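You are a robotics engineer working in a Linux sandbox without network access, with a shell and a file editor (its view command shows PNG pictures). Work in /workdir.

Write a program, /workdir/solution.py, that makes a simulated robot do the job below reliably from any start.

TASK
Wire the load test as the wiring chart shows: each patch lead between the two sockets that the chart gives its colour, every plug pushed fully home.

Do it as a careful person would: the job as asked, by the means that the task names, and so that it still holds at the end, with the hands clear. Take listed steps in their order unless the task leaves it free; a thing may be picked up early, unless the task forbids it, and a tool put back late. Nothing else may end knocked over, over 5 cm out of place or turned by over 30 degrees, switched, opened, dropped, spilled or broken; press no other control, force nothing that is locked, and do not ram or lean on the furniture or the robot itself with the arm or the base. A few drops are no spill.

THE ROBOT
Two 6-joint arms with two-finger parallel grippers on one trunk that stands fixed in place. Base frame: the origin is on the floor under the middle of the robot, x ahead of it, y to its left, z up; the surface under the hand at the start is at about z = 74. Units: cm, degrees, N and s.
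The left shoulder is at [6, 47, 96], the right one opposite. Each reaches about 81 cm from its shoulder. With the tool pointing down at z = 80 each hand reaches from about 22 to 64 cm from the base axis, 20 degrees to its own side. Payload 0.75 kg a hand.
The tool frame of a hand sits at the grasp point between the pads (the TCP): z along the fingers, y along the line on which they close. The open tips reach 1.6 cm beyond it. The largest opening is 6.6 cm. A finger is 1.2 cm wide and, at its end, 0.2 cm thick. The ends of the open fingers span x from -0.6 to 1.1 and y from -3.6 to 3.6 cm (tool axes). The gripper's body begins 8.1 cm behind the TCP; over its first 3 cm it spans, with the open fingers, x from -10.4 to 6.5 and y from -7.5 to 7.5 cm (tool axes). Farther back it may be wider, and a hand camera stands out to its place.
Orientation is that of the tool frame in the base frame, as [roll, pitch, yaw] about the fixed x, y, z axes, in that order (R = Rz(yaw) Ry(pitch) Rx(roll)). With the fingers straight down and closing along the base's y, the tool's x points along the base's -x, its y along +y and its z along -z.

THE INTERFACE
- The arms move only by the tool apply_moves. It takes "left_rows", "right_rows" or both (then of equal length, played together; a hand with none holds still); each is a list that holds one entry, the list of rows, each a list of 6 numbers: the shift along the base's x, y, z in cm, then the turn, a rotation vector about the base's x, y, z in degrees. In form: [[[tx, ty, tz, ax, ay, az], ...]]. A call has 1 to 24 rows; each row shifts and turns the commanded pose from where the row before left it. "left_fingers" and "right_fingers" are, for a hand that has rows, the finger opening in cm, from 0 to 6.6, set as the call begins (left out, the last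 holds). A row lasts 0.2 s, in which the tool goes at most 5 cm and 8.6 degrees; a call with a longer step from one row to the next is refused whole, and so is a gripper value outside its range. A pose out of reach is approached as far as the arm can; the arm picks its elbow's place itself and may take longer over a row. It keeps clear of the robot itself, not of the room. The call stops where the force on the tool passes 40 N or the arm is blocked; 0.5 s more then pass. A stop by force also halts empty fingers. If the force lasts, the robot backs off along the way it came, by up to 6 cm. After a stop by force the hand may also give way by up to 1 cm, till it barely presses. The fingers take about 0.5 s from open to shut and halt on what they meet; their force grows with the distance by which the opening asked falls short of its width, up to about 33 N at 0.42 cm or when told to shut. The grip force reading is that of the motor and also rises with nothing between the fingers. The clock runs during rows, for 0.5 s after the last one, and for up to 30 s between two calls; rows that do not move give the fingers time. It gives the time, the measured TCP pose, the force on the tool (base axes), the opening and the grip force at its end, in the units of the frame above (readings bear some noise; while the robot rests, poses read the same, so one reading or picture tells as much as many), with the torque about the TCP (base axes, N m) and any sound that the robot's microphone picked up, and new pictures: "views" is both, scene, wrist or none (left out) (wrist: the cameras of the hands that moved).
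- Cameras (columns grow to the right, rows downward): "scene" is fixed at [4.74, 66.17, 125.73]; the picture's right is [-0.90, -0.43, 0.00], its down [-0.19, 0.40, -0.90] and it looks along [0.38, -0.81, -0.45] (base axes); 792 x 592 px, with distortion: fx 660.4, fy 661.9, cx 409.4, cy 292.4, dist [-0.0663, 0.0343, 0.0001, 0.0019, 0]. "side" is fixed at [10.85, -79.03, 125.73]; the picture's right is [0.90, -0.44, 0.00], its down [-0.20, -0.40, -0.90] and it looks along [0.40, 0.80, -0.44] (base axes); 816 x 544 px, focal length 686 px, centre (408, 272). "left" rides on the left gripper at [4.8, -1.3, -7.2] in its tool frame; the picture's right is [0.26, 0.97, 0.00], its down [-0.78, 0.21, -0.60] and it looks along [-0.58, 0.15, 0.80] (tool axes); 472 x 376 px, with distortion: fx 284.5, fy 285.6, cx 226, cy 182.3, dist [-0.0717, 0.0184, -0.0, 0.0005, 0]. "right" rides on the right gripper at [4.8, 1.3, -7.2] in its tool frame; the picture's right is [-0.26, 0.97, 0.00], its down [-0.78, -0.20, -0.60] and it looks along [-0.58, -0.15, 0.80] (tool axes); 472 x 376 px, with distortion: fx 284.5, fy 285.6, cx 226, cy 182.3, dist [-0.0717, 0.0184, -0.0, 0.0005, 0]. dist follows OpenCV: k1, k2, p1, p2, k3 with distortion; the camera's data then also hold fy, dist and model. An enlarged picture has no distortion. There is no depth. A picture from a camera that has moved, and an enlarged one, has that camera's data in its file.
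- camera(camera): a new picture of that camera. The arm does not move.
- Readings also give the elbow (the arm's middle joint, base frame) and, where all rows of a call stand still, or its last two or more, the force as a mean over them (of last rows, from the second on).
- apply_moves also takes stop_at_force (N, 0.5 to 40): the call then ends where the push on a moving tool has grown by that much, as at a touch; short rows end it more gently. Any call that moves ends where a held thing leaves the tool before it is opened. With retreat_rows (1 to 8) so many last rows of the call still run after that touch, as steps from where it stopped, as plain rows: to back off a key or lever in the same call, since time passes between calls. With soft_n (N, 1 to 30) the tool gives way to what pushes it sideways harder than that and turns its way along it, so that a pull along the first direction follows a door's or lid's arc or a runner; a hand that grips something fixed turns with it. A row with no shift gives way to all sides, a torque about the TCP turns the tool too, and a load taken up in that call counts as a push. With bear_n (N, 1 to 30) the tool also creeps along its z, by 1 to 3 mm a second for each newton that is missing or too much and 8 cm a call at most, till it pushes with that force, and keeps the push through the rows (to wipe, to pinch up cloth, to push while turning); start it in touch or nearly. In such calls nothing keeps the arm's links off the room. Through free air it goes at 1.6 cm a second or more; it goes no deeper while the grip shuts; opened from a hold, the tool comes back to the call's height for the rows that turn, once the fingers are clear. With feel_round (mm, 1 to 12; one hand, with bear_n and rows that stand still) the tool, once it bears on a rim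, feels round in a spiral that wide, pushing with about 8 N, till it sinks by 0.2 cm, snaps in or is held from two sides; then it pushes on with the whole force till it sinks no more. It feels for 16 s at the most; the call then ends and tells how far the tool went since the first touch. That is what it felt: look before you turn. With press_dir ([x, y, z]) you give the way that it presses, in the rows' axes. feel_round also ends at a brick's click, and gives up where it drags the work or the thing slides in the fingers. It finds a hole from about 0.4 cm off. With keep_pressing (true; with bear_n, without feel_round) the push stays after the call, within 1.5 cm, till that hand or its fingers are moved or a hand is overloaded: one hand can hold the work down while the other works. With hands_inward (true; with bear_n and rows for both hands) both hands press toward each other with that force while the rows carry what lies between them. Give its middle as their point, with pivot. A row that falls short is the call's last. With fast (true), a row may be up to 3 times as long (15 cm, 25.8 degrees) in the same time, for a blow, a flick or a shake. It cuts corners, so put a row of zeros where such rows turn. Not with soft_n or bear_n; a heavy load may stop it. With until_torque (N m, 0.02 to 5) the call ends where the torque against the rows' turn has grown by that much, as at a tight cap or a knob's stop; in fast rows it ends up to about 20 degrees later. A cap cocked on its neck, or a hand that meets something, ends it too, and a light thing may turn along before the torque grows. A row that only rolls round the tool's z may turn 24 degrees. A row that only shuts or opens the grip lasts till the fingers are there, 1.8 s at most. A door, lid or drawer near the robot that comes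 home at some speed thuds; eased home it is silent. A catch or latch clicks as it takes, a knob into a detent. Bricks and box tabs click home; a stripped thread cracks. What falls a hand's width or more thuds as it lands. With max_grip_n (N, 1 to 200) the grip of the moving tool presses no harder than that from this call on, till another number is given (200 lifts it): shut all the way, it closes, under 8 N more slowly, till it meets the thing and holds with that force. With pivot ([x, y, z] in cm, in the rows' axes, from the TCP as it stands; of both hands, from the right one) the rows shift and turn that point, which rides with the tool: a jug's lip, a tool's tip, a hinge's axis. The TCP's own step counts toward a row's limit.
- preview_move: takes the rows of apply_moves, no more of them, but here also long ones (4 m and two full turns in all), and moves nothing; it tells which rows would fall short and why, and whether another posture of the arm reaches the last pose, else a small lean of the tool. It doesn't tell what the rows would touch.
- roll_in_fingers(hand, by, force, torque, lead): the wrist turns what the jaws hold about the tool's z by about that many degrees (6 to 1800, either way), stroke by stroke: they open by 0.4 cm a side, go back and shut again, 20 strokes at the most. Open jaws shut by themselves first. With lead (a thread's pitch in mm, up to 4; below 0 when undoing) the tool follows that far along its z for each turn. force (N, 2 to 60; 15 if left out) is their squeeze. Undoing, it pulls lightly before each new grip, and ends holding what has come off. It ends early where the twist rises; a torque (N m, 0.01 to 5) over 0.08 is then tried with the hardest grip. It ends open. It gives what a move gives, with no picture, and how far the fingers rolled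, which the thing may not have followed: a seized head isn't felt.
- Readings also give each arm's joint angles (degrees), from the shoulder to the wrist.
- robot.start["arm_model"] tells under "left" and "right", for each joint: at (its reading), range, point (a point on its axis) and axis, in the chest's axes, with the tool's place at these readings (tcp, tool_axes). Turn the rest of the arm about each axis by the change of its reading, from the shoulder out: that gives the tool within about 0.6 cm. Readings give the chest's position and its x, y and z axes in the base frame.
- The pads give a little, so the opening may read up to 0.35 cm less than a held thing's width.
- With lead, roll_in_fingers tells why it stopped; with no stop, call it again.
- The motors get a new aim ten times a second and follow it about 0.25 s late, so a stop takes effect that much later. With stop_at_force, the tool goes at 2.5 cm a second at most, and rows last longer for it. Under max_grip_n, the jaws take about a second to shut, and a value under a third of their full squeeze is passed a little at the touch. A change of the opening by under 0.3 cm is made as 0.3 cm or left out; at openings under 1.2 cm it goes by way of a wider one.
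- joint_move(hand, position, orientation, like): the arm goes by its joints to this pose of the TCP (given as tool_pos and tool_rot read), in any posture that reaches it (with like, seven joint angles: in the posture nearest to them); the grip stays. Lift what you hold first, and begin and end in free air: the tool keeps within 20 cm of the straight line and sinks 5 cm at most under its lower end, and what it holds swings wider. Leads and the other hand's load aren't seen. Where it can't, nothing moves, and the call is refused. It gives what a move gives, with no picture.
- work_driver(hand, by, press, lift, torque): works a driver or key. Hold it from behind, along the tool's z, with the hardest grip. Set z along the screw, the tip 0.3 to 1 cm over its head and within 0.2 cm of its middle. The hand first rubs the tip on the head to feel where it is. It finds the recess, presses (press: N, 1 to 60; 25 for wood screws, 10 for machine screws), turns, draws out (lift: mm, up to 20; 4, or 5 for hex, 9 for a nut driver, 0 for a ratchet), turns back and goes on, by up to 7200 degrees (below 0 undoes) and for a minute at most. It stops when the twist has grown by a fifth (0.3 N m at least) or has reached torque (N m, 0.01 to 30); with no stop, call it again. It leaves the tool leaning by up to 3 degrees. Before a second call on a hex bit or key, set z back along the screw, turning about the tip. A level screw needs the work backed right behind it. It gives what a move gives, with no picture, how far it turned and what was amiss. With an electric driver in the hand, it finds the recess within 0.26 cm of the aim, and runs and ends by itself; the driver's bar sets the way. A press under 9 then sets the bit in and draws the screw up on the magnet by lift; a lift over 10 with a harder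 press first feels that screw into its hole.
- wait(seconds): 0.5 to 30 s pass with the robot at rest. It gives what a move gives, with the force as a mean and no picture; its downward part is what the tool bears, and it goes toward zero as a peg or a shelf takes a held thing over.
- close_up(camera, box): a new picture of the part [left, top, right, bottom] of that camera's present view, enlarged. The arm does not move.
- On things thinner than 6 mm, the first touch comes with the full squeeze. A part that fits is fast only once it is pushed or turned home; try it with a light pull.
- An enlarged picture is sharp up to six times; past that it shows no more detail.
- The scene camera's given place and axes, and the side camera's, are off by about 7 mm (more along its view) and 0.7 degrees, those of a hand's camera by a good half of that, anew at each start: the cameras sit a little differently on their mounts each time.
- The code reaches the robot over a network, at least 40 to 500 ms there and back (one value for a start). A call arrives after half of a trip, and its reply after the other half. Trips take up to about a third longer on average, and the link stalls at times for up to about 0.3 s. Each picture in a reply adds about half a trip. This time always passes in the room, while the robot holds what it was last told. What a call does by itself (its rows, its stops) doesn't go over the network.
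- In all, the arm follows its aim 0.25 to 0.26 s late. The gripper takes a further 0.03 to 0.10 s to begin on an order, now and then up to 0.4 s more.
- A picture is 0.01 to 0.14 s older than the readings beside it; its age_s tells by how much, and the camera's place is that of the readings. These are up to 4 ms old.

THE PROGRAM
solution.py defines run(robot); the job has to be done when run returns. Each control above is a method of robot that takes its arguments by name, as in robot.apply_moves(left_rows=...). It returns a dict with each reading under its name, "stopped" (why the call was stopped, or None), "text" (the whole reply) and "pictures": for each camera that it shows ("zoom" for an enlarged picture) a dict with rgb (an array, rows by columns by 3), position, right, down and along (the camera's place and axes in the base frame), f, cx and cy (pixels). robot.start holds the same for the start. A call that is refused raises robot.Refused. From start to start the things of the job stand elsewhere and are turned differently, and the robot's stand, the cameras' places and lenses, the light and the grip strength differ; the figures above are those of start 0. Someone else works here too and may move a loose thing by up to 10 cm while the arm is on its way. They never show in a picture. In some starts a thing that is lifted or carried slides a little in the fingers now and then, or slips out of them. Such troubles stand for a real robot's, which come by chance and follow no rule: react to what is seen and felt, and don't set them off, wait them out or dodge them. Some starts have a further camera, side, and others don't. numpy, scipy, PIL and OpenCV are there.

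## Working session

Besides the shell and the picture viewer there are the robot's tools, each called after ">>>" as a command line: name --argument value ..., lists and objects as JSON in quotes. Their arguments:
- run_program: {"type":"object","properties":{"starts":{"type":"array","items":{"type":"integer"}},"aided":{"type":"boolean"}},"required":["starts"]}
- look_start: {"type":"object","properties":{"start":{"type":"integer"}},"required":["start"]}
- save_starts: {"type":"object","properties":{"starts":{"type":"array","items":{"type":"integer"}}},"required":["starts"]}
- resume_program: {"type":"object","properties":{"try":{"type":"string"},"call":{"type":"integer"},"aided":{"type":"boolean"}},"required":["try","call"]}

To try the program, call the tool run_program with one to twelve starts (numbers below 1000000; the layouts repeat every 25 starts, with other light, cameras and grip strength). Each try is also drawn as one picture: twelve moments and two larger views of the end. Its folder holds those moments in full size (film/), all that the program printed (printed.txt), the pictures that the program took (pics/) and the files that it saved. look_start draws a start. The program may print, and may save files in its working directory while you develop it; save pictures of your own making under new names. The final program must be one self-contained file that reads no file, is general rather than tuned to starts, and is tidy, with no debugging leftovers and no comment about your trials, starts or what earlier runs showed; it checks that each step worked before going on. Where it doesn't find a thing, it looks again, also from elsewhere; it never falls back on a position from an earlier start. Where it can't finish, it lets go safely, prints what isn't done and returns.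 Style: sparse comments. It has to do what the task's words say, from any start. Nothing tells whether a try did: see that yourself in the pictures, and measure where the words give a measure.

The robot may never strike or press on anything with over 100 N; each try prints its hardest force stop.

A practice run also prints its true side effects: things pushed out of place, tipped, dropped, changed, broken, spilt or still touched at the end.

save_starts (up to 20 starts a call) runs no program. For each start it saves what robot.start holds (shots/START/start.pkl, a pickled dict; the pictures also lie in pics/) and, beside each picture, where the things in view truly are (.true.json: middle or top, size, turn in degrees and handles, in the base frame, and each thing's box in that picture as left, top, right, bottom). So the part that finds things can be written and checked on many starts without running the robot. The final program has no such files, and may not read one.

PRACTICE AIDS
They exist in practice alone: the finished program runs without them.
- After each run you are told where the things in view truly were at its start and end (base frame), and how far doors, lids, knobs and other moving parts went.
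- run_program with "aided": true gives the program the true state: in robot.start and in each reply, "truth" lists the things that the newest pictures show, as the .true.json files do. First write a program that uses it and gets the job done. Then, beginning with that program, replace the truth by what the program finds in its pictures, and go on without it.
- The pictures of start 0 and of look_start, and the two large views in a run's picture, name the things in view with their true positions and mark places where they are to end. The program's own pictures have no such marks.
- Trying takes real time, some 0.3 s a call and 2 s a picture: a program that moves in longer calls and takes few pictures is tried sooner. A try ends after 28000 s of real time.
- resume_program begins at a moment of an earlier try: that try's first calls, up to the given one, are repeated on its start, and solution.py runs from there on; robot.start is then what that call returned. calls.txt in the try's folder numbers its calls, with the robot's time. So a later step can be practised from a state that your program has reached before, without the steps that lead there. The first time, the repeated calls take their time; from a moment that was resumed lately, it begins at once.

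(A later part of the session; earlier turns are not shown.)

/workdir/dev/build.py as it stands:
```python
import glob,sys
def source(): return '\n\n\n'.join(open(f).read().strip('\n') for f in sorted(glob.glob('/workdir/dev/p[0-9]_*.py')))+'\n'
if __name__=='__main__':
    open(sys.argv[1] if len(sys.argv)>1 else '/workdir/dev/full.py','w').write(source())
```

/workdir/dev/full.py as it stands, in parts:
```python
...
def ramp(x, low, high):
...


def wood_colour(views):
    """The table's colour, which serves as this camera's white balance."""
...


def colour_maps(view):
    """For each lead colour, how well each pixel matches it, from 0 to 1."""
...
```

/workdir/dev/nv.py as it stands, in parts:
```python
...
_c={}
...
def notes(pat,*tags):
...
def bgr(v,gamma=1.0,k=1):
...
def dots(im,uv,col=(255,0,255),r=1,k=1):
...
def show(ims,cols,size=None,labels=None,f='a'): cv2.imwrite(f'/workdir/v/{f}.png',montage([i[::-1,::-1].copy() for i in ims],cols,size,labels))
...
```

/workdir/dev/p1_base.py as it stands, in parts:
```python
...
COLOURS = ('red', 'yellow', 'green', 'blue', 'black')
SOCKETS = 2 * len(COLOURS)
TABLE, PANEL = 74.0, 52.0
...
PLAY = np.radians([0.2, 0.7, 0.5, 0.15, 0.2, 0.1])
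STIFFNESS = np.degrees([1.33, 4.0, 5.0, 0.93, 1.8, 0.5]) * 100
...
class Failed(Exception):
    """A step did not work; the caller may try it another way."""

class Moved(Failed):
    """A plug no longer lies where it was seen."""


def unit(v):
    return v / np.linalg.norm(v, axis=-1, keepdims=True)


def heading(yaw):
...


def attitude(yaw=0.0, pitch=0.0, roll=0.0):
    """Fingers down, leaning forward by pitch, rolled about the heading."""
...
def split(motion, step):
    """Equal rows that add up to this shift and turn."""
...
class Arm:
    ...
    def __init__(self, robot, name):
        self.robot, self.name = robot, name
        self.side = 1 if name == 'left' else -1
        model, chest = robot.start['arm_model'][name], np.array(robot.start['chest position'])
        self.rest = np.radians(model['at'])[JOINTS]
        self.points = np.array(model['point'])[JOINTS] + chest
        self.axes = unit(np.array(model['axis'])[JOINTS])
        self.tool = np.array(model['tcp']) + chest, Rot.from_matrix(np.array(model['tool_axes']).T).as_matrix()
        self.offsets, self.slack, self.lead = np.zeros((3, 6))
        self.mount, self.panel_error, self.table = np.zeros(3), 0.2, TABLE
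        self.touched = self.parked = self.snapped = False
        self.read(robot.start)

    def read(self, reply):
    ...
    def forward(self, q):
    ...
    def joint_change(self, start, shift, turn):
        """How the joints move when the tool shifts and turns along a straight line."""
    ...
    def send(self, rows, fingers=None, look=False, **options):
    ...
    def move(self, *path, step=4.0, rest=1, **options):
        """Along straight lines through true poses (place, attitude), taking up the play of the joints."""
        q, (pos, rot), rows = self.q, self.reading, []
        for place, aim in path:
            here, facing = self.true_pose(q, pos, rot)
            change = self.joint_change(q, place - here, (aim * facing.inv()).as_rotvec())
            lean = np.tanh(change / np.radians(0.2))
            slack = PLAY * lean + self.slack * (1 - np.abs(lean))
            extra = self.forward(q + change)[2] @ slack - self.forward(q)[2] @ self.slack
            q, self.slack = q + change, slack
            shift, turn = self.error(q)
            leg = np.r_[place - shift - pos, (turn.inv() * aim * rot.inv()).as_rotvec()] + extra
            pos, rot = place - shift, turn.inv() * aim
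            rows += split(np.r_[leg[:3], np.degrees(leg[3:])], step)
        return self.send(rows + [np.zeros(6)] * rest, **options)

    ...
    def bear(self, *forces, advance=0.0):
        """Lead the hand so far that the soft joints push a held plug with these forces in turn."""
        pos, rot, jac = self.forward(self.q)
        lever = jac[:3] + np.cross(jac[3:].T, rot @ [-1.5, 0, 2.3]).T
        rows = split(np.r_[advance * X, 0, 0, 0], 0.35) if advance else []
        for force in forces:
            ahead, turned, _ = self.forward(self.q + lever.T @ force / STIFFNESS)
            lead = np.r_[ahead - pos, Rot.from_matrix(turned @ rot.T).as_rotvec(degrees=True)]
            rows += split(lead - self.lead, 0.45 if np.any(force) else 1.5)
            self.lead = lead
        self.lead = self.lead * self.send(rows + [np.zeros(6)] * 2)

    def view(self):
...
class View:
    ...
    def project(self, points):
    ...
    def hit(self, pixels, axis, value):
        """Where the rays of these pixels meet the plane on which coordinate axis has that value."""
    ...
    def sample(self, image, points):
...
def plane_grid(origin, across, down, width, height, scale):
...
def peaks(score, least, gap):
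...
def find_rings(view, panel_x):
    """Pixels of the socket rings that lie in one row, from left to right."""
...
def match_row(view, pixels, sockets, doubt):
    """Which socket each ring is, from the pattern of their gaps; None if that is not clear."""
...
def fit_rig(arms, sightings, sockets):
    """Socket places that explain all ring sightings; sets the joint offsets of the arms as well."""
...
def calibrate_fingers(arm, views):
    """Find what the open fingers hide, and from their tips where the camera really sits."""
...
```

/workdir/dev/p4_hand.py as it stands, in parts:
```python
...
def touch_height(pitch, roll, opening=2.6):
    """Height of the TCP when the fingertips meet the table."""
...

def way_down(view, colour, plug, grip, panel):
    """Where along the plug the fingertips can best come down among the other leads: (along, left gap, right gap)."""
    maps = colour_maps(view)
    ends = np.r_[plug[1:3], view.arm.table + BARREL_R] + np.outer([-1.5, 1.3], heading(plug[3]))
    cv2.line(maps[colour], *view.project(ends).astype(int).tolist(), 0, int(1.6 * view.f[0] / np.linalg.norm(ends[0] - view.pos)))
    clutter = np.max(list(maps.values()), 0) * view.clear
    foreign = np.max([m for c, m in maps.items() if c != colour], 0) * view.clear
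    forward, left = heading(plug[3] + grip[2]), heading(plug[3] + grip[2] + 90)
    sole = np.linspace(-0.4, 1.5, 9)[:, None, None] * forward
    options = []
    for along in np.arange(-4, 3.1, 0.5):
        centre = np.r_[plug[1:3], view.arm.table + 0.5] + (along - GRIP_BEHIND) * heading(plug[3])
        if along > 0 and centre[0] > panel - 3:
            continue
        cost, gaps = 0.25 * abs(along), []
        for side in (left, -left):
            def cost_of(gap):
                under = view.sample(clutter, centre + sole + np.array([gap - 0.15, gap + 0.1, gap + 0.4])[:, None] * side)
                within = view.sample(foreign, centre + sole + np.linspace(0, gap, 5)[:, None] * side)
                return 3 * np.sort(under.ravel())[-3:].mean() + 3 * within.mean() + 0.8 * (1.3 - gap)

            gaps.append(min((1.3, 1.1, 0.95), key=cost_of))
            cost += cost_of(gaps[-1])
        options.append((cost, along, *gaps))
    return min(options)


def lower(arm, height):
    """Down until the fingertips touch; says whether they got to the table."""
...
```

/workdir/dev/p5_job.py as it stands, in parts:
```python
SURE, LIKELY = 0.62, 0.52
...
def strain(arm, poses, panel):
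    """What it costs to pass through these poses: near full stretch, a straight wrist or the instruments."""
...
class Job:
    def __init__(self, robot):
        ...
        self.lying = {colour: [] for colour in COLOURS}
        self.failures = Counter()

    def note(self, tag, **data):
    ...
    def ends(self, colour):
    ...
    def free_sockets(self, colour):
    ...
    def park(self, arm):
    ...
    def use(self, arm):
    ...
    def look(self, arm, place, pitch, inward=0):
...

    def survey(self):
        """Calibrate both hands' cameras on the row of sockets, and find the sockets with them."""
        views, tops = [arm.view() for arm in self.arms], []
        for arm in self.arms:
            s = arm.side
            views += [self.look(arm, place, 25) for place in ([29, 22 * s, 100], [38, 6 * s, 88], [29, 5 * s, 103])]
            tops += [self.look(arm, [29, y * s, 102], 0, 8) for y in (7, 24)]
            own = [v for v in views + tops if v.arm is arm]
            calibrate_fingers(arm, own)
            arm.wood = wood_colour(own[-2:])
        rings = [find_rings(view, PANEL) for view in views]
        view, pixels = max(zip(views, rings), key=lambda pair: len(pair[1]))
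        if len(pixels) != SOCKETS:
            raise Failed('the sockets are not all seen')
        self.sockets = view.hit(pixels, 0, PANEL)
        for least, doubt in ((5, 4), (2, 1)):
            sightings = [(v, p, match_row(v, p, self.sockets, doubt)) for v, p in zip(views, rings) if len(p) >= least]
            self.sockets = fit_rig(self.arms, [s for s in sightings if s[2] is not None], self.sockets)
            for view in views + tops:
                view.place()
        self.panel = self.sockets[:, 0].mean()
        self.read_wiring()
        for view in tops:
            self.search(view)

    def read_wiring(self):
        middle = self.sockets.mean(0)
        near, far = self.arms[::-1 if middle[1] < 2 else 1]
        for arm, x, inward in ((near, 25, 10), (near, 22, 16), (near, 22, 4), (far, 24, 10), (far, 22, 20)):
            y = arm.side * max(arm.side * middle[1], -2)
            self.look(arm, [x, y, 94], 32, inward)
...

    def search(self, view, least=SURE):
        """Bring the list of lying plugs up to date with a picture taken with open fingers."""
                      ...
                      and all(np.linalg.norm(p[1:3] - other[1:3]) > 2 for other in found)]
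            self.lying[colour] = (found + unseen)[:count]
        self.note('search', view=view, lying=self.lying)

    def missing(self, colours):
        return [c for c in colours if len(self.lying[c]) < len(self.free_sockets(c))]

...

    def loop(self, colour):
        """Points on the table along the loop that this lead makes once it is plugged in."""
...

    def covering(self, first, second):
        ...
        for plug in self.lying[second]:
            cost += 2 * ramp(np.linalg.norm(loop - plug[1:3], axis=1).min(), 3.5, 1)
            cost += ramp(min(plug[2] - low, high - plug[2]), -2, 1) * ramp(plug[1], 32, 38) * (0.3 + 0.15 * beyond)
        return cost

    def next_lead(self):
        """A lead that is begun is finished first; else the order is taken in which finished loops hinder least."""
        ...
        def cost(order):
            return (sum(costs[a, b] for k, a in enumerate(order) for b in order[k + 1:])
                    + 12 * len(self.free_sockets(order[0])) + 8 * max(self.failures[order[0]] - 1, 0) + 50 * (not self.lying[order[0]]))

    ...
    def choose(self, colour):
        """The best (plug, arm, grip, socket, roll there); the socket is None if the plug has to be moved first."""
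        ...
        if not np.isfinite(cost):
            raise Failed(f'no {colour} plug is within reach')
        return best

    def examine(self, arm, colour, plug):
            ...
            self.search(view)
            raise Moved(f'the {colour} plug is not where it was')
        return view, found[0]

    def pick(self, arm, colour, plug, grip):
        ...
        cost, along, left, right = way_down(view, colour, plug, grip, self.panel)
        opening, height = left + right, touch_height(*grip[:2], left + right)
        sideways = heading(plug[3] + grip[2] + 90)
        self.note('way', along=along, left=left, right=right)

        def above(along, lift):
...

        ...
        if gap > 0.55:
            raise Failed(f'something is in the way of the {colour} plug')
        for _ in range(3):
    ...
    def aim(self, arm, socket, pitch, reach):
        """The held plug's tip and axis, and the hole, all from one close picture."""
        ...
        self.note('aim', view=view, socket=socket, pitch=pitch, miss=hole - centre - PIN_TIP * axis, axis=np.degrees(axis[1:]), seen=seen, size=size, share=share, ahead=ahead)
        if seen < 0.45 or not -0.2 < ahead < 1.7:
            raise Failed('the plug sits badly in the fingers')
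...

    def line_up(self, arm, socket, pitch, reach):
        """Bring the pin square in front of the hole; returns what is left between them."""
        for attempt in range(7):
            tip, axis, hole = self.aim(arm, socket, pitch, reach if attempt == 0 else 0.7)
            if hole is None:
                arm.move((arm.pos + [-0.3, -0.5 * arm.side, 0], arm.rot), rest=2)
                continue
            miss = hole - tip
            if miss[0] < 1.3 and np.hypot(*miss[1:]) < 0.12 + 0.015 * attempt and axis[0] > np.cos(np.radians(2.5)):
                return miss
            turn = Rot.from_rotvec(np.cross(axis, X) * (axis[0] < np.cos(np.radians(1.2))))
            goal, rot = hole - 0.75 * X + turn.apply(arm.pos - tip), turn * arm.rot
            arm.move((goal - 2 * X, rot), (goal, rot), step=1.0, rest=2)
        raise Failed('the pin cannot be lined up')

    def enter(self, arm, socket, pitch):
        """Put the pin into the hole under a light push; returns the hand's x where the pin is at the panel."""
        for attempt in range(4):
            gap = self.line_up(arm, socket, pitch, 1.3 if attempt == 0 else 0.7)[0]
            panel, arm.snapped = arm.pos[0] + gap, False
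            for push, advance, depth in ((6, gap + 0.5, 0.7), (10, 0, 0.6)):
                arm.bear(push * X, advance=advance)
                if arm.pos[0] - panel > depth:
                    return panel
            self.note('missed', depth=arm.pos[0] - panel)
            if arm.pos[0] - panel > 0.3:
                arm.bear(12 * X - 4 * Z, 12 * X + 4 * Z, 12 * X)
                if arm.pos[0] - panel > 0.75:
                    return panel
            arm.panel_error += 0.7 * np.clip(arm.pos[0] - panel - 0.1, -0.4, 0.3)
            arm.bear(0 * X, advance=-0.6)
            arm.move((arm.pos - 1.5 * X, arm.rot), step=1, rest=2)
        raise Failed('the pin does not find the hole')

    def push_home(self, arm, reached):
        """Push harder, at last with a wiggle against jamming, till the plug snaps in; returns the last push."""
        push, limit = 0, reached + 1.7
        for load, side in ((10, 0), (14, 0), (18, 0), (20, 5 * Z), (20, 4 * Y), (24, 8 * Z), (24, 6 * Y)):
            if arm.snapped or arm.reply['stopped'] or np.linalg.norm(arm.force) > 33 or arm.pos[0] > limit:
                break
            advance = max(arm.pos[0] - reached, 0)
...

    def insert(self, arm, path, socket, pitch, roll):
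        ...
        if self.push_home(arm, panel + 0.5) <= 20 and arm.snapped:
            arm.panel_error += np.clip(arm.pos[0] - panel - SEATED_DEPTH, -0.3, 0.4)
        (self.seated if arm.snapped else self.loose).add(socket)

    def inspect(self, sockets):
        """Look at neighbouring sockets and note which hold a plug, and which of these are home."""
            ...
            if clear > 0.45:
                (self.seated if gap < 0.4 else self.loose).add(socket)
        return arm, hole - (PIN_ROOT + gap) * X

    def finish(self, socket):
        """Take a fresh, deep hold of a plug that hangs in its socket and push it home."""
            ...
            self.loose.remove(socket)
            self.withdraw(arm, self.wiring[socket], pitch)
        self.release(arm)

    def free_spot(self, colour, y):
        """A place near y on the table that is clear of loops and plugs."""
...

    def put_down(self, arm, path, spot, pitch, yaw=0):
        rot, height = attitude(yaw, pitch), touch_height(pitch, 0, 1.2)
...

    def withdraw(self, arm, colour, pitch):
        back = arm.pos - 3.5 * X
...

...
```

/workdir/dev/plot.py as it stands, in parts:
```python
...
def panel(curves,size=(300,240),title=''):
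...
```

View /workdir/v/a.png

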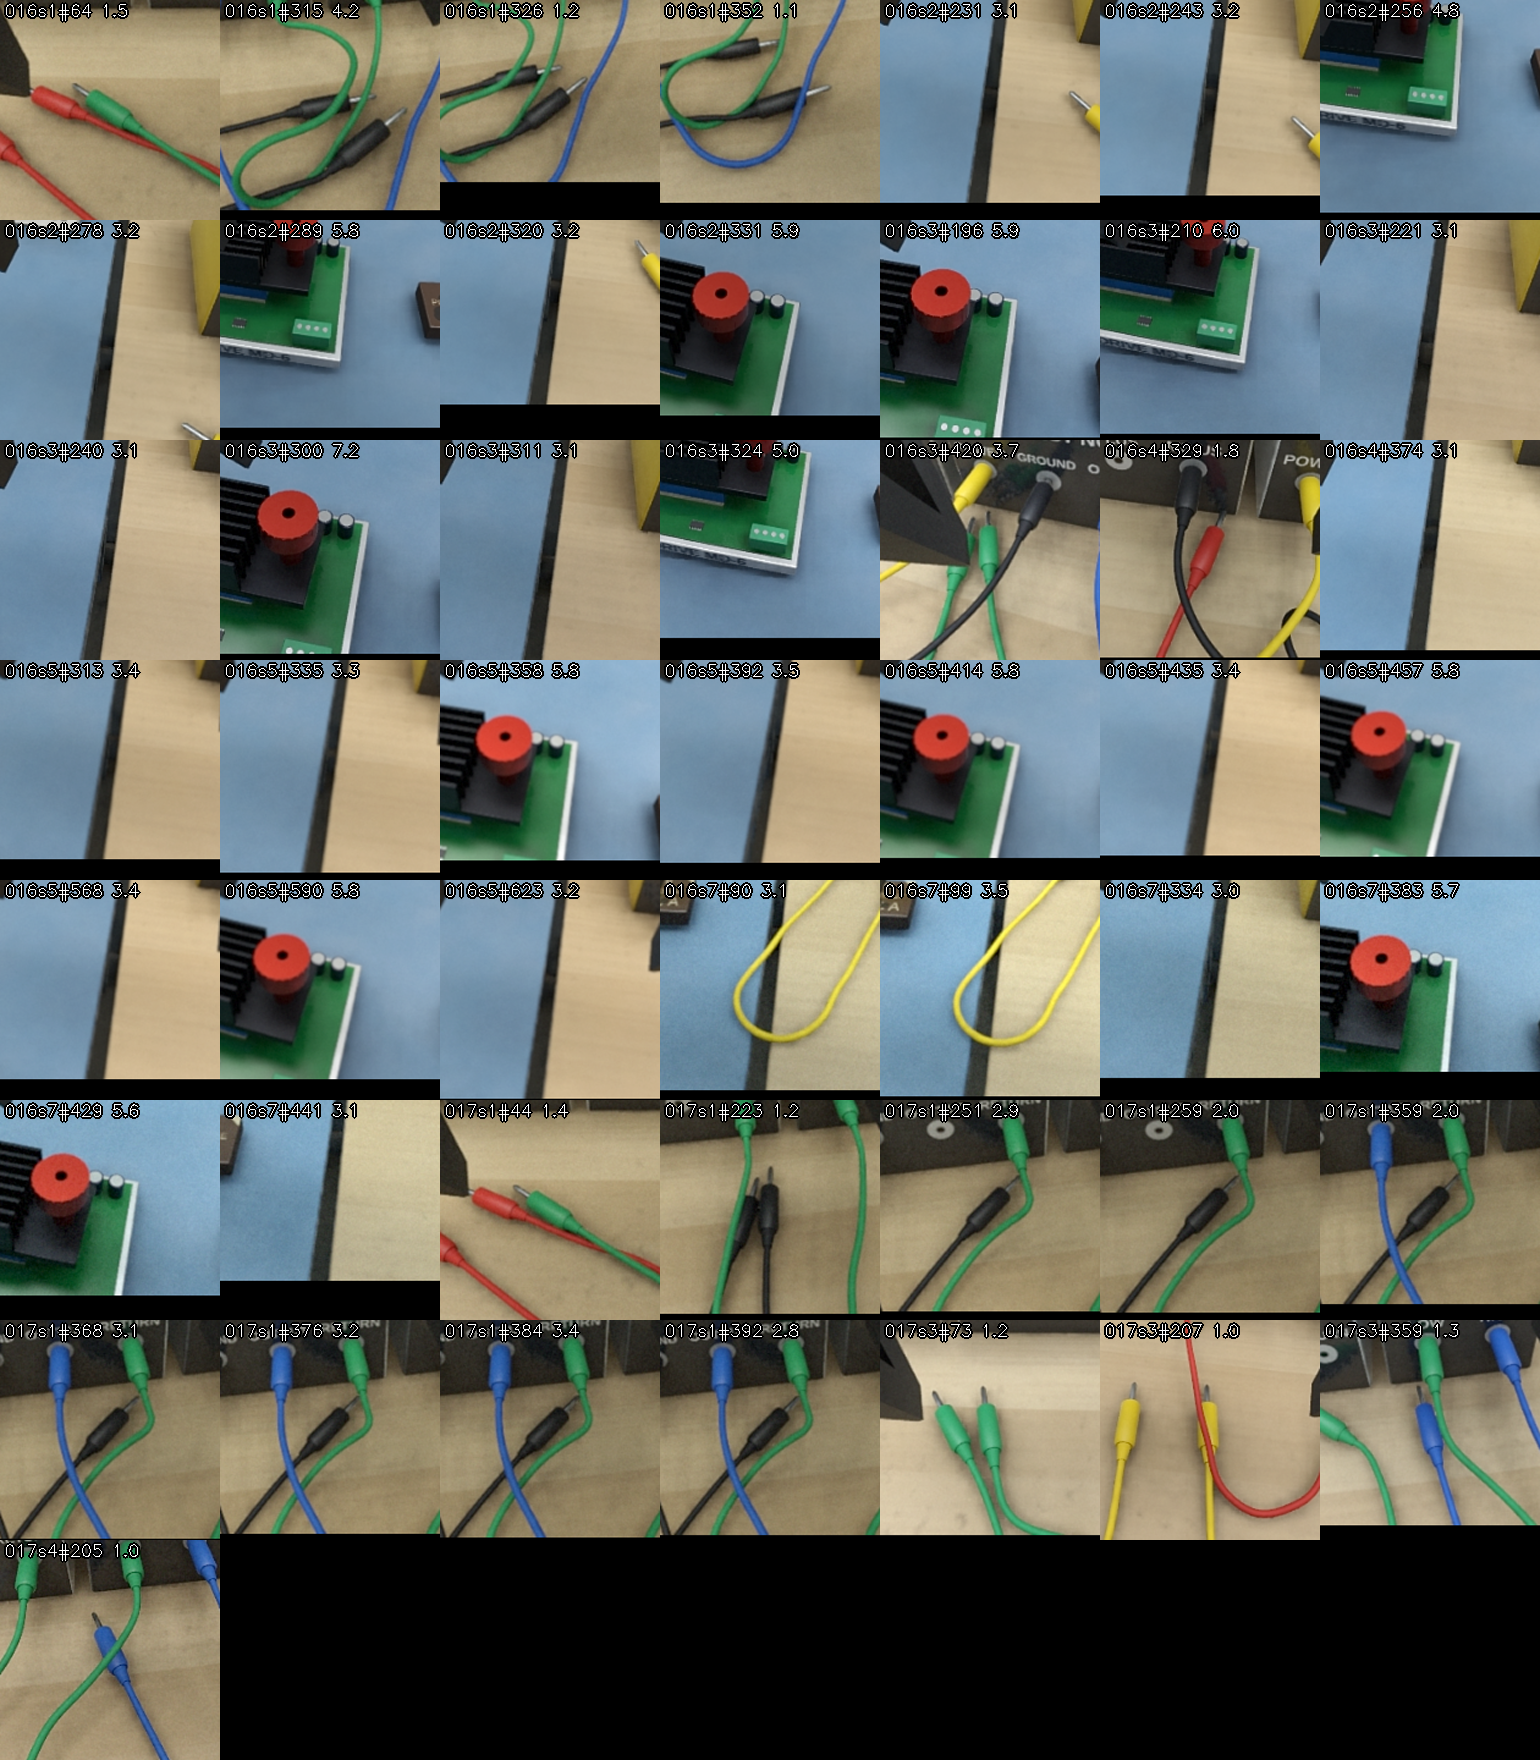

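```bash
cd /workdir; cp -r dev /tmp/dev_017; python3 - <<'E'
import re
def sub(f,a,b,n=1):
    s=open(f).read(); assert s.count(a)>=1,(f,a); assert n==0 or s.count(a)==n,(f,a,s.count(a)); open(f,'w').write(s.replace(a,b))
f='dev/p1_base.py'
sub(f,'''class Moved(Failed):
    """A plug no longer lies where it was seen."""
''','''class Moved(Failed):
    """A plug no longer lies where it was seen."""


class Hindered(Failed):
    """Other leads hide a plug or keep the fingers from it."""
''')
sub(f,'np.zeros(3), 0.2, TABLE','np.zeros(3), 0.35, TABLE')
sub(f,'slack = PLAY * lean + self.slack * (1 - np.abs(lean))','slack = PLAY * lean + np.clip(self.slack, -PLAY, PLAY) * (1 - np.abs(lean))')
sub(f,'''        pos, rot, jac = self.forward(self.q)
        lever = jac[:3] + np.cross(jac[3:].T, rot @ [-1.5, 0, 2.3]).T
        rows = split(np.r_[advance * X, 0, 0, 0], 0.35) if advance else []
        for force in forces:
            ahead, turned, _ = self.forward(self.q + lever.T @ force / STIFFNESS)
''','''        q, (pos, rot, jac) = self.q, self.forward(self.q)
        lever = jac[:3] + np.cross(jac[3:].T, rot @ [-1.5, 0, 2.3]).T
        rows = split(np.r_[advance * X, 0, 0, 0], 0.25) if advance else []
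        for force in forces:
            ahead, turned, _ = self.forward(q + lever.T @ force / STIFFNESS)
''')
sub(f,'''        self.lead = self.lead * self.send(rows + [np.zeros(6)] * 2)
''','''        done = self.send(rows + [np.zeros(6)] * 2)
        self.lead = self.lead * done
        self.slack = (self.slack + q + self.joint_change(q, advance * X, np.zeros(3)) - self.q) * done
''')
sub(f,'''def unit(v):
    return v / np.linalg.norm(v, axis=-1, keepdims=True)''','''def unit(v):
    return v / np.sqrt(np.einsum('...i,...i', v, v))[..., None]''')

f='dev/p4_hand.py'
sub(f,'''def way_down(view, colour, plug, grip, panel):
    """Where along the plug the fingertips can best come down among the other leads: (along, left gap, right gap)."""
''','''def spanned(view, plug, colours):
    """Whether a cable of one of these colours runs over the plug's barrel or right beside it."""
    maps = colour_maps(view)
    steps = np.array(list(product(np.linspace(-1.6, 1.2, 15), np.linspace(-0.9, 0.9, 10))))
    points = np.r_[plug[1:3], view.arm.table + 1] + steps @ heading(np.array([plug[3], plug[3] + 90]))
    return any(view.sample(maps[c] * view.clear, points[None]).mean() > 0.07 for c in colours)


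def way_down(view, colour, plug, grip, panel):
    """Where along the plug the fingertips can best come down among the other leads: (cost, along, left gap, right gap)."""
''')
open(f,'a').write('''

def ways_to_draw(view, colour, low, high):
    """Where open fingertips can straddle a lead's cable and draw it away from the panel: (merit, place, yaw, goal)."""
    maps = {c: m * view.clear for c, m in colour_maps(view).items()}
    clutter = np.max(list(maps.values()) + [1 - view.clear], 0)
    foreign = np.max([m for c, m in maps.items() if c != colour], 0)
    grid = plane_grid(np.r_[low, view.arm.table + 0.2], X, Y, *np.subtract(high, low), 5)
    top = cv2.GaussianBlur(view.sample(maps[colour], grid), (0, 0), 0.8)
    yaws, found = np.arange(-90, 90, 10), []

    def around(image, place, yaw, alongs, asides):
        steps = np.array(list(product(alongs, asides)))
        return view.sample(image, place + steps[:, :1] * heading(yaw)[:, None] + steps[:, 1:] * heading(yaw + 90)[:, None])

    for j, i in peaks(top, 0.35, 3)[:400]:
        place = grid[j, i]
        line = around(maps[colour], place, yaws, np.linspace(-1, 1, 7), [0]).mean(1)
        beside = around(clutter, place, yaws, np.linspace(-0.9, 0.9, 7), [-1.3, -1, -0.7, 0.7, 1, 1.3])
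        merits = ramp(line, 0.2, 0.7) - np.sort(beside)[:, -4:].mean(1)
        if merits.max() > 0.2:
            ways = np.arange(90, 271, 15)
            goals = np.clip(place + 11 * heading(ways), [low[0], low[1], 0], [high[0], high[1], np.inf])
            crossed = np.sort(around(foreign, place, ways, np.arange(1, 12, 0.2), [-1, 0, 1]))[:, -6:].mean(1)
            gain = 0.04 * (np.linalg.norm(goals - place, axis=1) + high[0] - goals[:, 0]) - 1.2 * crossed
            found.append((merits.max() + gain.max(), place, yaws[merits.argmax()], goals[gain.argmax()]))
    return found
''')
E
python3 - <<'E'
s=open('/workdir/dev/p5_job.py').read()
def sub(a,b,n=1):
    global s
    assert s.count(a)==n,(a,s.count(a)); s=s.replace(a,b)
def between(a,b,new):
    global s
    i=s.index(a); j=s.index(b,i) if b else len(s); s=s[:i]+new+s[j:]
sub('''        self.failures = Counter()
''','''        self.last_seen = {}
        self.failures, self.draws = Counter(), Counter()
''')
between('    def survey(self):','    def read_wiring','''    def survey(self):
        """Calibrate both hands' cameras on the row of sockets, and find the sockets with them."""
        views, tops = [arm.view() for arm in self.arms], []
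        for arm in self.arms:
            s = arm.side
            views += [self.look(arm, place, 25) for place in ([29, 22 * s, 100], [38, 6 * s, 88], [29, 5 * s, 103])]
            tops += [self.look(arm, [29, y * s, 102], 0, 8) for y in (7, 24)]
            own = [v for v in views + tops if v.arm is arm]
            calibrate_fingers(arm, own)
            arm.wood = wood_colour(own[-2:])
        rings = [find_rings(view, PANEL) for view in views]
        for arm, y, pitch in product(self.arms[::-1], (2, 12), (12, 30)):
            if SOCKETS not in map(len, rings):
                views.append(self.look(arm, [23, y * arm.side, 106], pitch))
                rings.append(find_rings(views[-1], PANEL))
        if SOCKETS not in map(len, rings):
            raise Failed('the sockets are not all seen')
        whole = list(map(len, rings)).index(SOCKETS)
        self.sockets = views[whole].hit(rings[whole], 0, PANEL)
        for least, doubt in ((5, 4), (2, 1)):
            sightings = [(v, p, match_row(v, p, self.sockets, doubt)) for v, p in zip(views, rings) if len(p) >= least]
            self.sockets = fit_rig(self.arms, [s for s in sightings if s[2] is not None], self.sockets)
            for view in views + tops:
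                view.place()
        self.panel = self.sockets[:, 0].mean()
        self.read_wiring()
        for view in tops:
            self.search(view)

''')
sub('''            self.lying[colour] = (found + unseen)[:count]
''','''            self.lying[colour] = (found + unseen)[:count]
            if found:
                self.last_seen[colour] = np.mean([p[2] for p in found[:count]])
''')
between('    def missing(self','    def loop(self','''    def missing(self, colour):
        return len(self.lying[colour]) < len(self.free_sockets(colour))

    def look_down(self, x, y):
        y = np.clip(y, self.sockets[-1, 1] - 5, self.sockets[0, 1] + 5)
        arm = min(self.arms, key=lambda arm: 12 * arm.parked - arm.side * y)
        reach = max(arm.side * y, 0.6 * (x - 29))
        return self.look(arm, [x, arm.side * reach, 102], 0, 8 + 2 * (reach - arm.side * y))

    def overlook(self, colour):
        """Look down on the table where this lead was, and farther afield while a plug of it is missing."""
        y = self.last_seen.get(colour, self.sockets[self.ends(colour), 1].mean())
        for shift, x, least in ((0, 29, SURE), (-14, 29, SURE), (14, 29, SURE), (0, 35, LIKELY), (-26, 29, LIKELY), (26, 29, LIKELY)):
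            self.search(self.look_down(x, y + shift), least)
            if not self.missing(colour):
                return

''')
sub('''            cost += 2 * ramp(np.linalg.norm(loop - plug[1:3], axis=1).min(), 3.5, 1)
''','''            cost += (1.5 + 2 * ramp(plug[1], 39, 44)) * ramp(np.linalg.norm(loop - plug[1:3], axis=1).min(), 3.5, 1)
''')
sub(''' + 8 * max(self.failures[order[0]] - 1, 0) + 50 * (not self.lying[order[0]]))''',''' + 8 * max(self.failures[order[0]] - 2, 0))''')
sub('''            raise Failed(f'no {colour} plug is within reach')''','''            raise Hindered(f'no {colour} plug is within reach')''')
sub('''            raise Moved(f'the {colour} plug is not where it was')''','''            raise (Moved if plug[0] > SURE else Hindered)(f'the {colour} plug is not where it was')''')
sub('''        opening, height = left + right''','''        plugged = [c for c in COLOURS if c != colour and len(self.free_sockets(c)) < 2]
        self.note('way', cost=cost, along=along, left=left, right=right, spanned=spanned(view, plug, plugged))
        if cost + 1.5 * (plug[1] > 39 and spanned(view, plug, plugged)) > 1.6 + 0.6 * self.draws[colour]:
            raise Hindered(f'other leads lie too near the {colour} plug')
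        opening, height = left + right''')
sub('''        self.note('way', along=along, left=left, right=right)
''','')
sub('''            raise Failed(f'something is in the way of the {colour} plug')''','''            raise Hindered(f'something is in the way of the {colour} plug')''')
sub('''        if seen < 0.45 or not -0.2 < ahead < 1.7:''','''        if seen < max(0.6 - 0.04 * self.failures[self.wiring[socket]], 0.45) or not -0.3 < ahead < 1.7:''')
between('    def line_up(self','    def push_home','''    def line_up(self, arm, socket, pitch, reach):
        """Bring the pin square in front of the hole; returns what is left between them."""
        for attempt in range(6):
            tip, axis, hole = self.aim(arm, socket, pitch, reach if attempt == 0 else 0.7)
            if hole is None:
                arm.move((arm.pos + [-0.3, -0.5 * arm.side, 0], arm.rot), rest=2)
                continue
            miss = hole - tip + 0.07 * Z
            if 0.6 < miss[0] < 1.6 and np.hypot(*miss[1:]) < 0.25 * miss[0] and axis[0] > np.cos(np.radians(2.5)):
                return miss
            turn = Rot.from_rotvec(np.cross(axis, X) * (axis[0] < np.cos(np.radians(1.2))))
            goal, rot = hole - 0.9 * X + turn.apply(arm.pos - tip), turn * arm.rot
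            arm.move((goal - 2 * X, rot), (goal, rot), step=1.0, rest=2)
            if np.linalg.norm(goal - arm.pos) > 2:
                raise Failed('the lead is caught')
        raise Failed('the pin cannot be lined up')

    def enter(self, arm, socket, pitch):
        """Put the pin into the hole under a light push; returns the hand's x where the pin is at the panel."""
        for attempt in range(4):
            miss = self.line_up(arm, socket, pitch, 1.3 if attempt == 0 else 0.7)
            touch, arm.snapped = arm.pos + miss, False
            arm.move((touch - 0.35 * X, arm.rot), step=0.25, rest=2)
            self.note('fed', arm=arm, left=touch - arm.pos, miss=miss)
            arm.bear(6 * X, advance=touch[0] - arm.pos[0] + 0.45)
            if 0.15 < arm.pos[0] - touch[0] < 0.7:
                arm.bear(10 * X)
            if 0.35 < arm.pos[0] - touch[0] < 0.6:
                arm.bear(12 * X - 3 * Z, 12 * X + 3 * Z, 12 * X)
            depth = arm.pos[0] - touch[0]
            if depth > 0.6:
                return touch[0]
            self.note('missed', depth=depth)
            if depth < 0.3:
                arm.panel_error += 0.6 * max(depth - 0.04, -0.4)
            arm.bear(0 * X)
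            arm.move((arm.pos - X, arm.rot), (arm.pos - 2 * X, arm.rot), step=1.1, rest=2)
        raise Failed('the pin does not find the hole')

''')
sub('''            arm.panel_error += np.clip(''','''            arm.panel_error += 0.8 * np.clip(''')
sub('''(self.seated if gap < 0.4 else self.loose)''','''(self.seated if gap < min(0.04 + 0.12 * self.failures[socket], 0.35) else self.loose)''')
sub('''            self.withdraw(arm, self.wiring[socket], pitch)
        self.release(arm)
''','''            self.withdraw(arm, pitch)
        self.release(arm)
''')
between('    def free_spot','    def put_down','''    def free_spot(self, y):
        """A place near y on the table that is clear of loops and plugs."""
        loops = [self.loop(c) for c in COLOURS if not self.free_sockets(c)]
        taken = np.vstack([np.zeros((1, 2))] + loops + [p[1:3] for plugs in self.lying.values() for p in plugs])
        spots = np.array(list(product((33, 36, 39, 42), y + np.arange(-5, 6))))
        room = np.linalg.norm(spots[:, None] - taken, axis=2).min(1)
        return spots[(np.minimum(room, 4) - 0.1 * np.abs(spots - [39, y]).sum(1)).argmax()]

''')
between('    def withdraw',None,'''    def withdraw(self, arm, pitch):
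        back = arm.pos - 3.5 * X
        spot = self.free_spot(arm.side * max(arm.side * back[1], 3))
        self.put_down(arm, [(back, arm.rot), (back + 3 * Z, arm.rot)], spot, pitch)

    def release(self, arm):
        arm.grip(2.4)
        up = -arm.rot.apply(Z)
        arm.move((arm.pos + 4 * up, arm.rot), (arm.pos + 4 * up + [-3, 0, 7], arm.rot), step=2.5, rest=0)

    def let_go(self):
        """Lay down what a hand still holds, and lift that hand clear."""
        for arm in self.arms:
            if 0.6 < arm.width < 1.6 and arm.pos[2] > arm.table + 3:
                self.withdraw(arm, np.degrees(np.arccos(-arm.rot.apply(Z)[2])))
            if arm.pos[2] < arm.table + 11:
                self.release(arm)

    def draw_out(self, colour):
        """Straddle a lead's cable where it lies free and draw it along the table, so that its plugs come into the open."""
        self.draws[colour] += 1
        right, left = self.sockets[[-1, 0], 1]
        y, ways = self.last_seen.get(colour, self.sockets[self.ends(colour), 1].mean()), []
        for shift in (0, -12, 12, -26, 26):
            view = self.look_down(26, y + shift)
            view.clear = view.arm.clear
            for merit, place, yaw, goal in ways_to_draw(view, colour, (25, right - 4), (self.panel - 8, left + 4)):
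                for arm in self.arms:
                    poses = [(p + 1.6 * Z, attitude(yaw)) for p in (place, goal)]
                    tried = self.failures[colour, tuple(np.round(place[:2] / 3))]
                    ways.append((merit - 0.2 * strain(arm, poses, self.panel) - 0.1 * arm.parked - 0.4 * tried, arm, place, yaw, goal))
            merit, *way = max(ways, key=lambda way: way[0], default=[-np.inf])
            self.note('draw', view=view, merit=merit, way=way)
            if merit > 1.9 - 0.02 * abs(shift):
                break
        if merit < 0.5:
            raise Failed(f'the {colour} lead cannot be drawn out')
        arm, place, yaw, goal = way
        rot, height = attitude(yaw), touch_height(0, 0)
        self.failures[colour, tuple(np.round(place[:2] / 3))] += 1
        self.use(arm).move((place + 12 * Z, rot), (place + (height + 4) * Z, rot), (place + (height + 1.6) * Z, rot), step=2.5, rest=2, fingers=2)
        if lower(arm, height) > 0.55:
            raise Failed(f'something is in the way of the {colour} lead')
        arm.grip(0.6)
        for part in (0.3, 0.65, 1):
            arm.move((np.r_[(place + part * (goal - place))[:2], min(arm.pos[2], arm.table + height) - 0.2], rot), step=1)
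        self.lying[colour], self.last_seen[colour] = [], (y + goal[1]) / 2
        self.release(arm)

    def plug_in(self, colour):
        if self.missing(colour) and self.draws[colour] <= self.failures[colour]:
            raise Hindered(f'a {colour} plug is not to be seen')
        plug, arm, grip, socket, roll = self.choose(colour)
        self.note('wire', colour=colour, plug=plug, socket=socket, arm=arm, grip=[int(g) for g in grip], roll=int(roll))
        self.failures[colour, tuple(np.round(plug[1:3] / 3))] += 1
        partner = [p[2] for p in self.lying[colour] if p is not plug]
        path = self.pick(arm, colour, plug, grip)
        self.lying[colour] = []
        if socket is None:
            yaw = np.clip((plug[3] + 360) % 360 - 180 - 100 * np.sign(plug[3]), -100, 100) if grip[2] == 180 else 0
            self.last_seen[colour] = 0
            self.put_down(arm, path, self.free_spot(4 * arm.side), grip[0], yaw)
        else:
            self.last_seen[colour] = np.mean([self.sockets[socket, 1]] + 3 * partner)
            self.insert(arm, path, socket, grip[0], roll)
        self.release(arm)

    def step(self):
        """Do the next thing: push a loose plug home, look for a plug, plug one in, or draw its lead into the open."""
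        if self.loose:
            return self.finish(min(self.loose, key=self.failures.__getitem__))
        colour = self.next_lead()
        if self.missing(colour):
            self.overlook(colour)
            if not self.missing(colour):
                return
        try:
            self.plug_in(colour)
        except Moved as trouble:
            self.note('trouble', text=str(trouble))
            self.failures[colour] += 0.3
        except Failed as trouble:
            self.note('trouble', text=str(trouble))
            self.failures[colour] += 1
            self.let_go()
            if isinstance(trouble, Hindered):
                self.draw_out(colour)

    def wire(self):
        for _ in range(45):
            self.note('state', job=self)
            try:
                self.step()
                if len(self.seated) == SOCKETS:
                    for first in range(0, SOCKETS, 2):
                        self.inspect([first, first + 1])
            except Exception as trouble:
                self.note('trouble', text=repr(trouble), error=trouble)
                self.let_go()
            if len(self.seated) == SOCKETS:
                return


def run(robot):
    job = Job(robot)
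    try:
        job.survey()
        job.wire()
    except Exception as trouble:
        print('Stopped:', trouble)
    job.let_go()
    for arm in job.arms:
        job.park(arm)
    undone = sorted(set(range(SOCKETS)) - job.seated)
    if not job.wiring:
        print('Not done: no lead is plugged in.')
    elif undone:
        print('Not done:', ', '.join(f'{job.wiring[k]} plug in socket {k + 1} from the left' for k in undone))
    else:
        print('All leads are wired as the chart shows.')
''')
open('/workdir/dev/p5_job.py','w').write(s)
E
python3 dev/build.py; python3 -c "
import sys; sys.path.insert(0,'dev'); import full"
cat > /tmp/draw.py <<'E'
import sys; sys.path.insert(0,'/workdir/dev')
import nv,time
from nv import *
ims=[];lab=[]
for run,c,ns in (('017_start1','black',(174,179,190)),('017_start1','black',(355,356,357,358,365,366,367)),('017_start2','blue',(205,207,210)),('017_start3','blue',(356,357,358,359)),('017_start4','blue',(203,204,205))):
    for n in notes(run,'search'):
        if n['n'] in ns:
            v=n['view']; v.clear=v.arm.clear.astype(np.float32); t=time.time()
            W=sorted(ways_to_draw(v,c,(25,n['sockets'][-1,1]-4),(44,n['sockets'][0,1]+4)),key=lambda w:-w[0]); im=bgr(v,.8)
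            print(n['id'],len(W),'%.1f s'%(time.time()-t),W[:1])
            for w in W[1:]: dots(im,v.project(w[1]),(255,255,255))
            for w in W[:1]:
                dots(im,v.project([w[1]+s*heading(w[2]+90) for s in(-1,1)]),r=3); dots(im,v.project(np.linspace(w[1],w[3],12)),(0,255,255))
            ims.append(im); lab.append(n['id'])
    nv._c.clear()
show(ims,4,(400,319),lab)
E
python3 /tmp/draw.py
```

```text
017s1#174 25 0.2 s [(np.float64(2.197051177665153), array([34.6 , -5.49, 74.14]), np.int64(-20), array([25.07,  0.01, 74.14]))]
017s1#179 26 0.1 s [(np.float64(2.198013698415929), array([30.4 , -9.69, 74.14]), np.int64(-30), array([25.  , -0.16, 74.14]))]
017s1#190 24 0.2 s [(np.float64(2.2), array([36.  , -5.89, 74.14]), np.int64(-20), array([25.  , -5.89, 74.14]))]
017s1#367 17 0.1 s [(np.float64(2.2), array([36.  , -5.29, 74.28]), np.int64(-20), array([25.  , -5.29, 74.28]))]
017s2#205 16 0.3 s [(np.float64(2.1949896550494046), array([ 32.6 , -20.41,  74.33]), np.int64(70), array([ 25.  , -12.63,  74.33]))]
017s2#207 19 0.2 s [(np.float64(2.1894368405248903), array([ 32.4 , -21.01,  74.33]), np.int64(80), array([ 25.  , -13.23,  74.33]))]
017s2#210 19 0.2 s [(np.float64(2.1949896550494046), array([ 32.6 , -20.41,  74.33]), np.int64(70), array([ 25.  , -12.63,  74.33]))]
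017s3#358 33 0.2 s [(np.float64(2.1956328729561165), array([ 34.4 , -14.55,  74.36]), np.int64(30), array([25.  , -9.05, 74.36]))]
017s4#204 31 0.2 s [(np.float64(2.183126983722081), array([ 33.2 , -26.45,  74.22]), np.int64(60), array([ 25.42, -18.67,  74.22]))]
```

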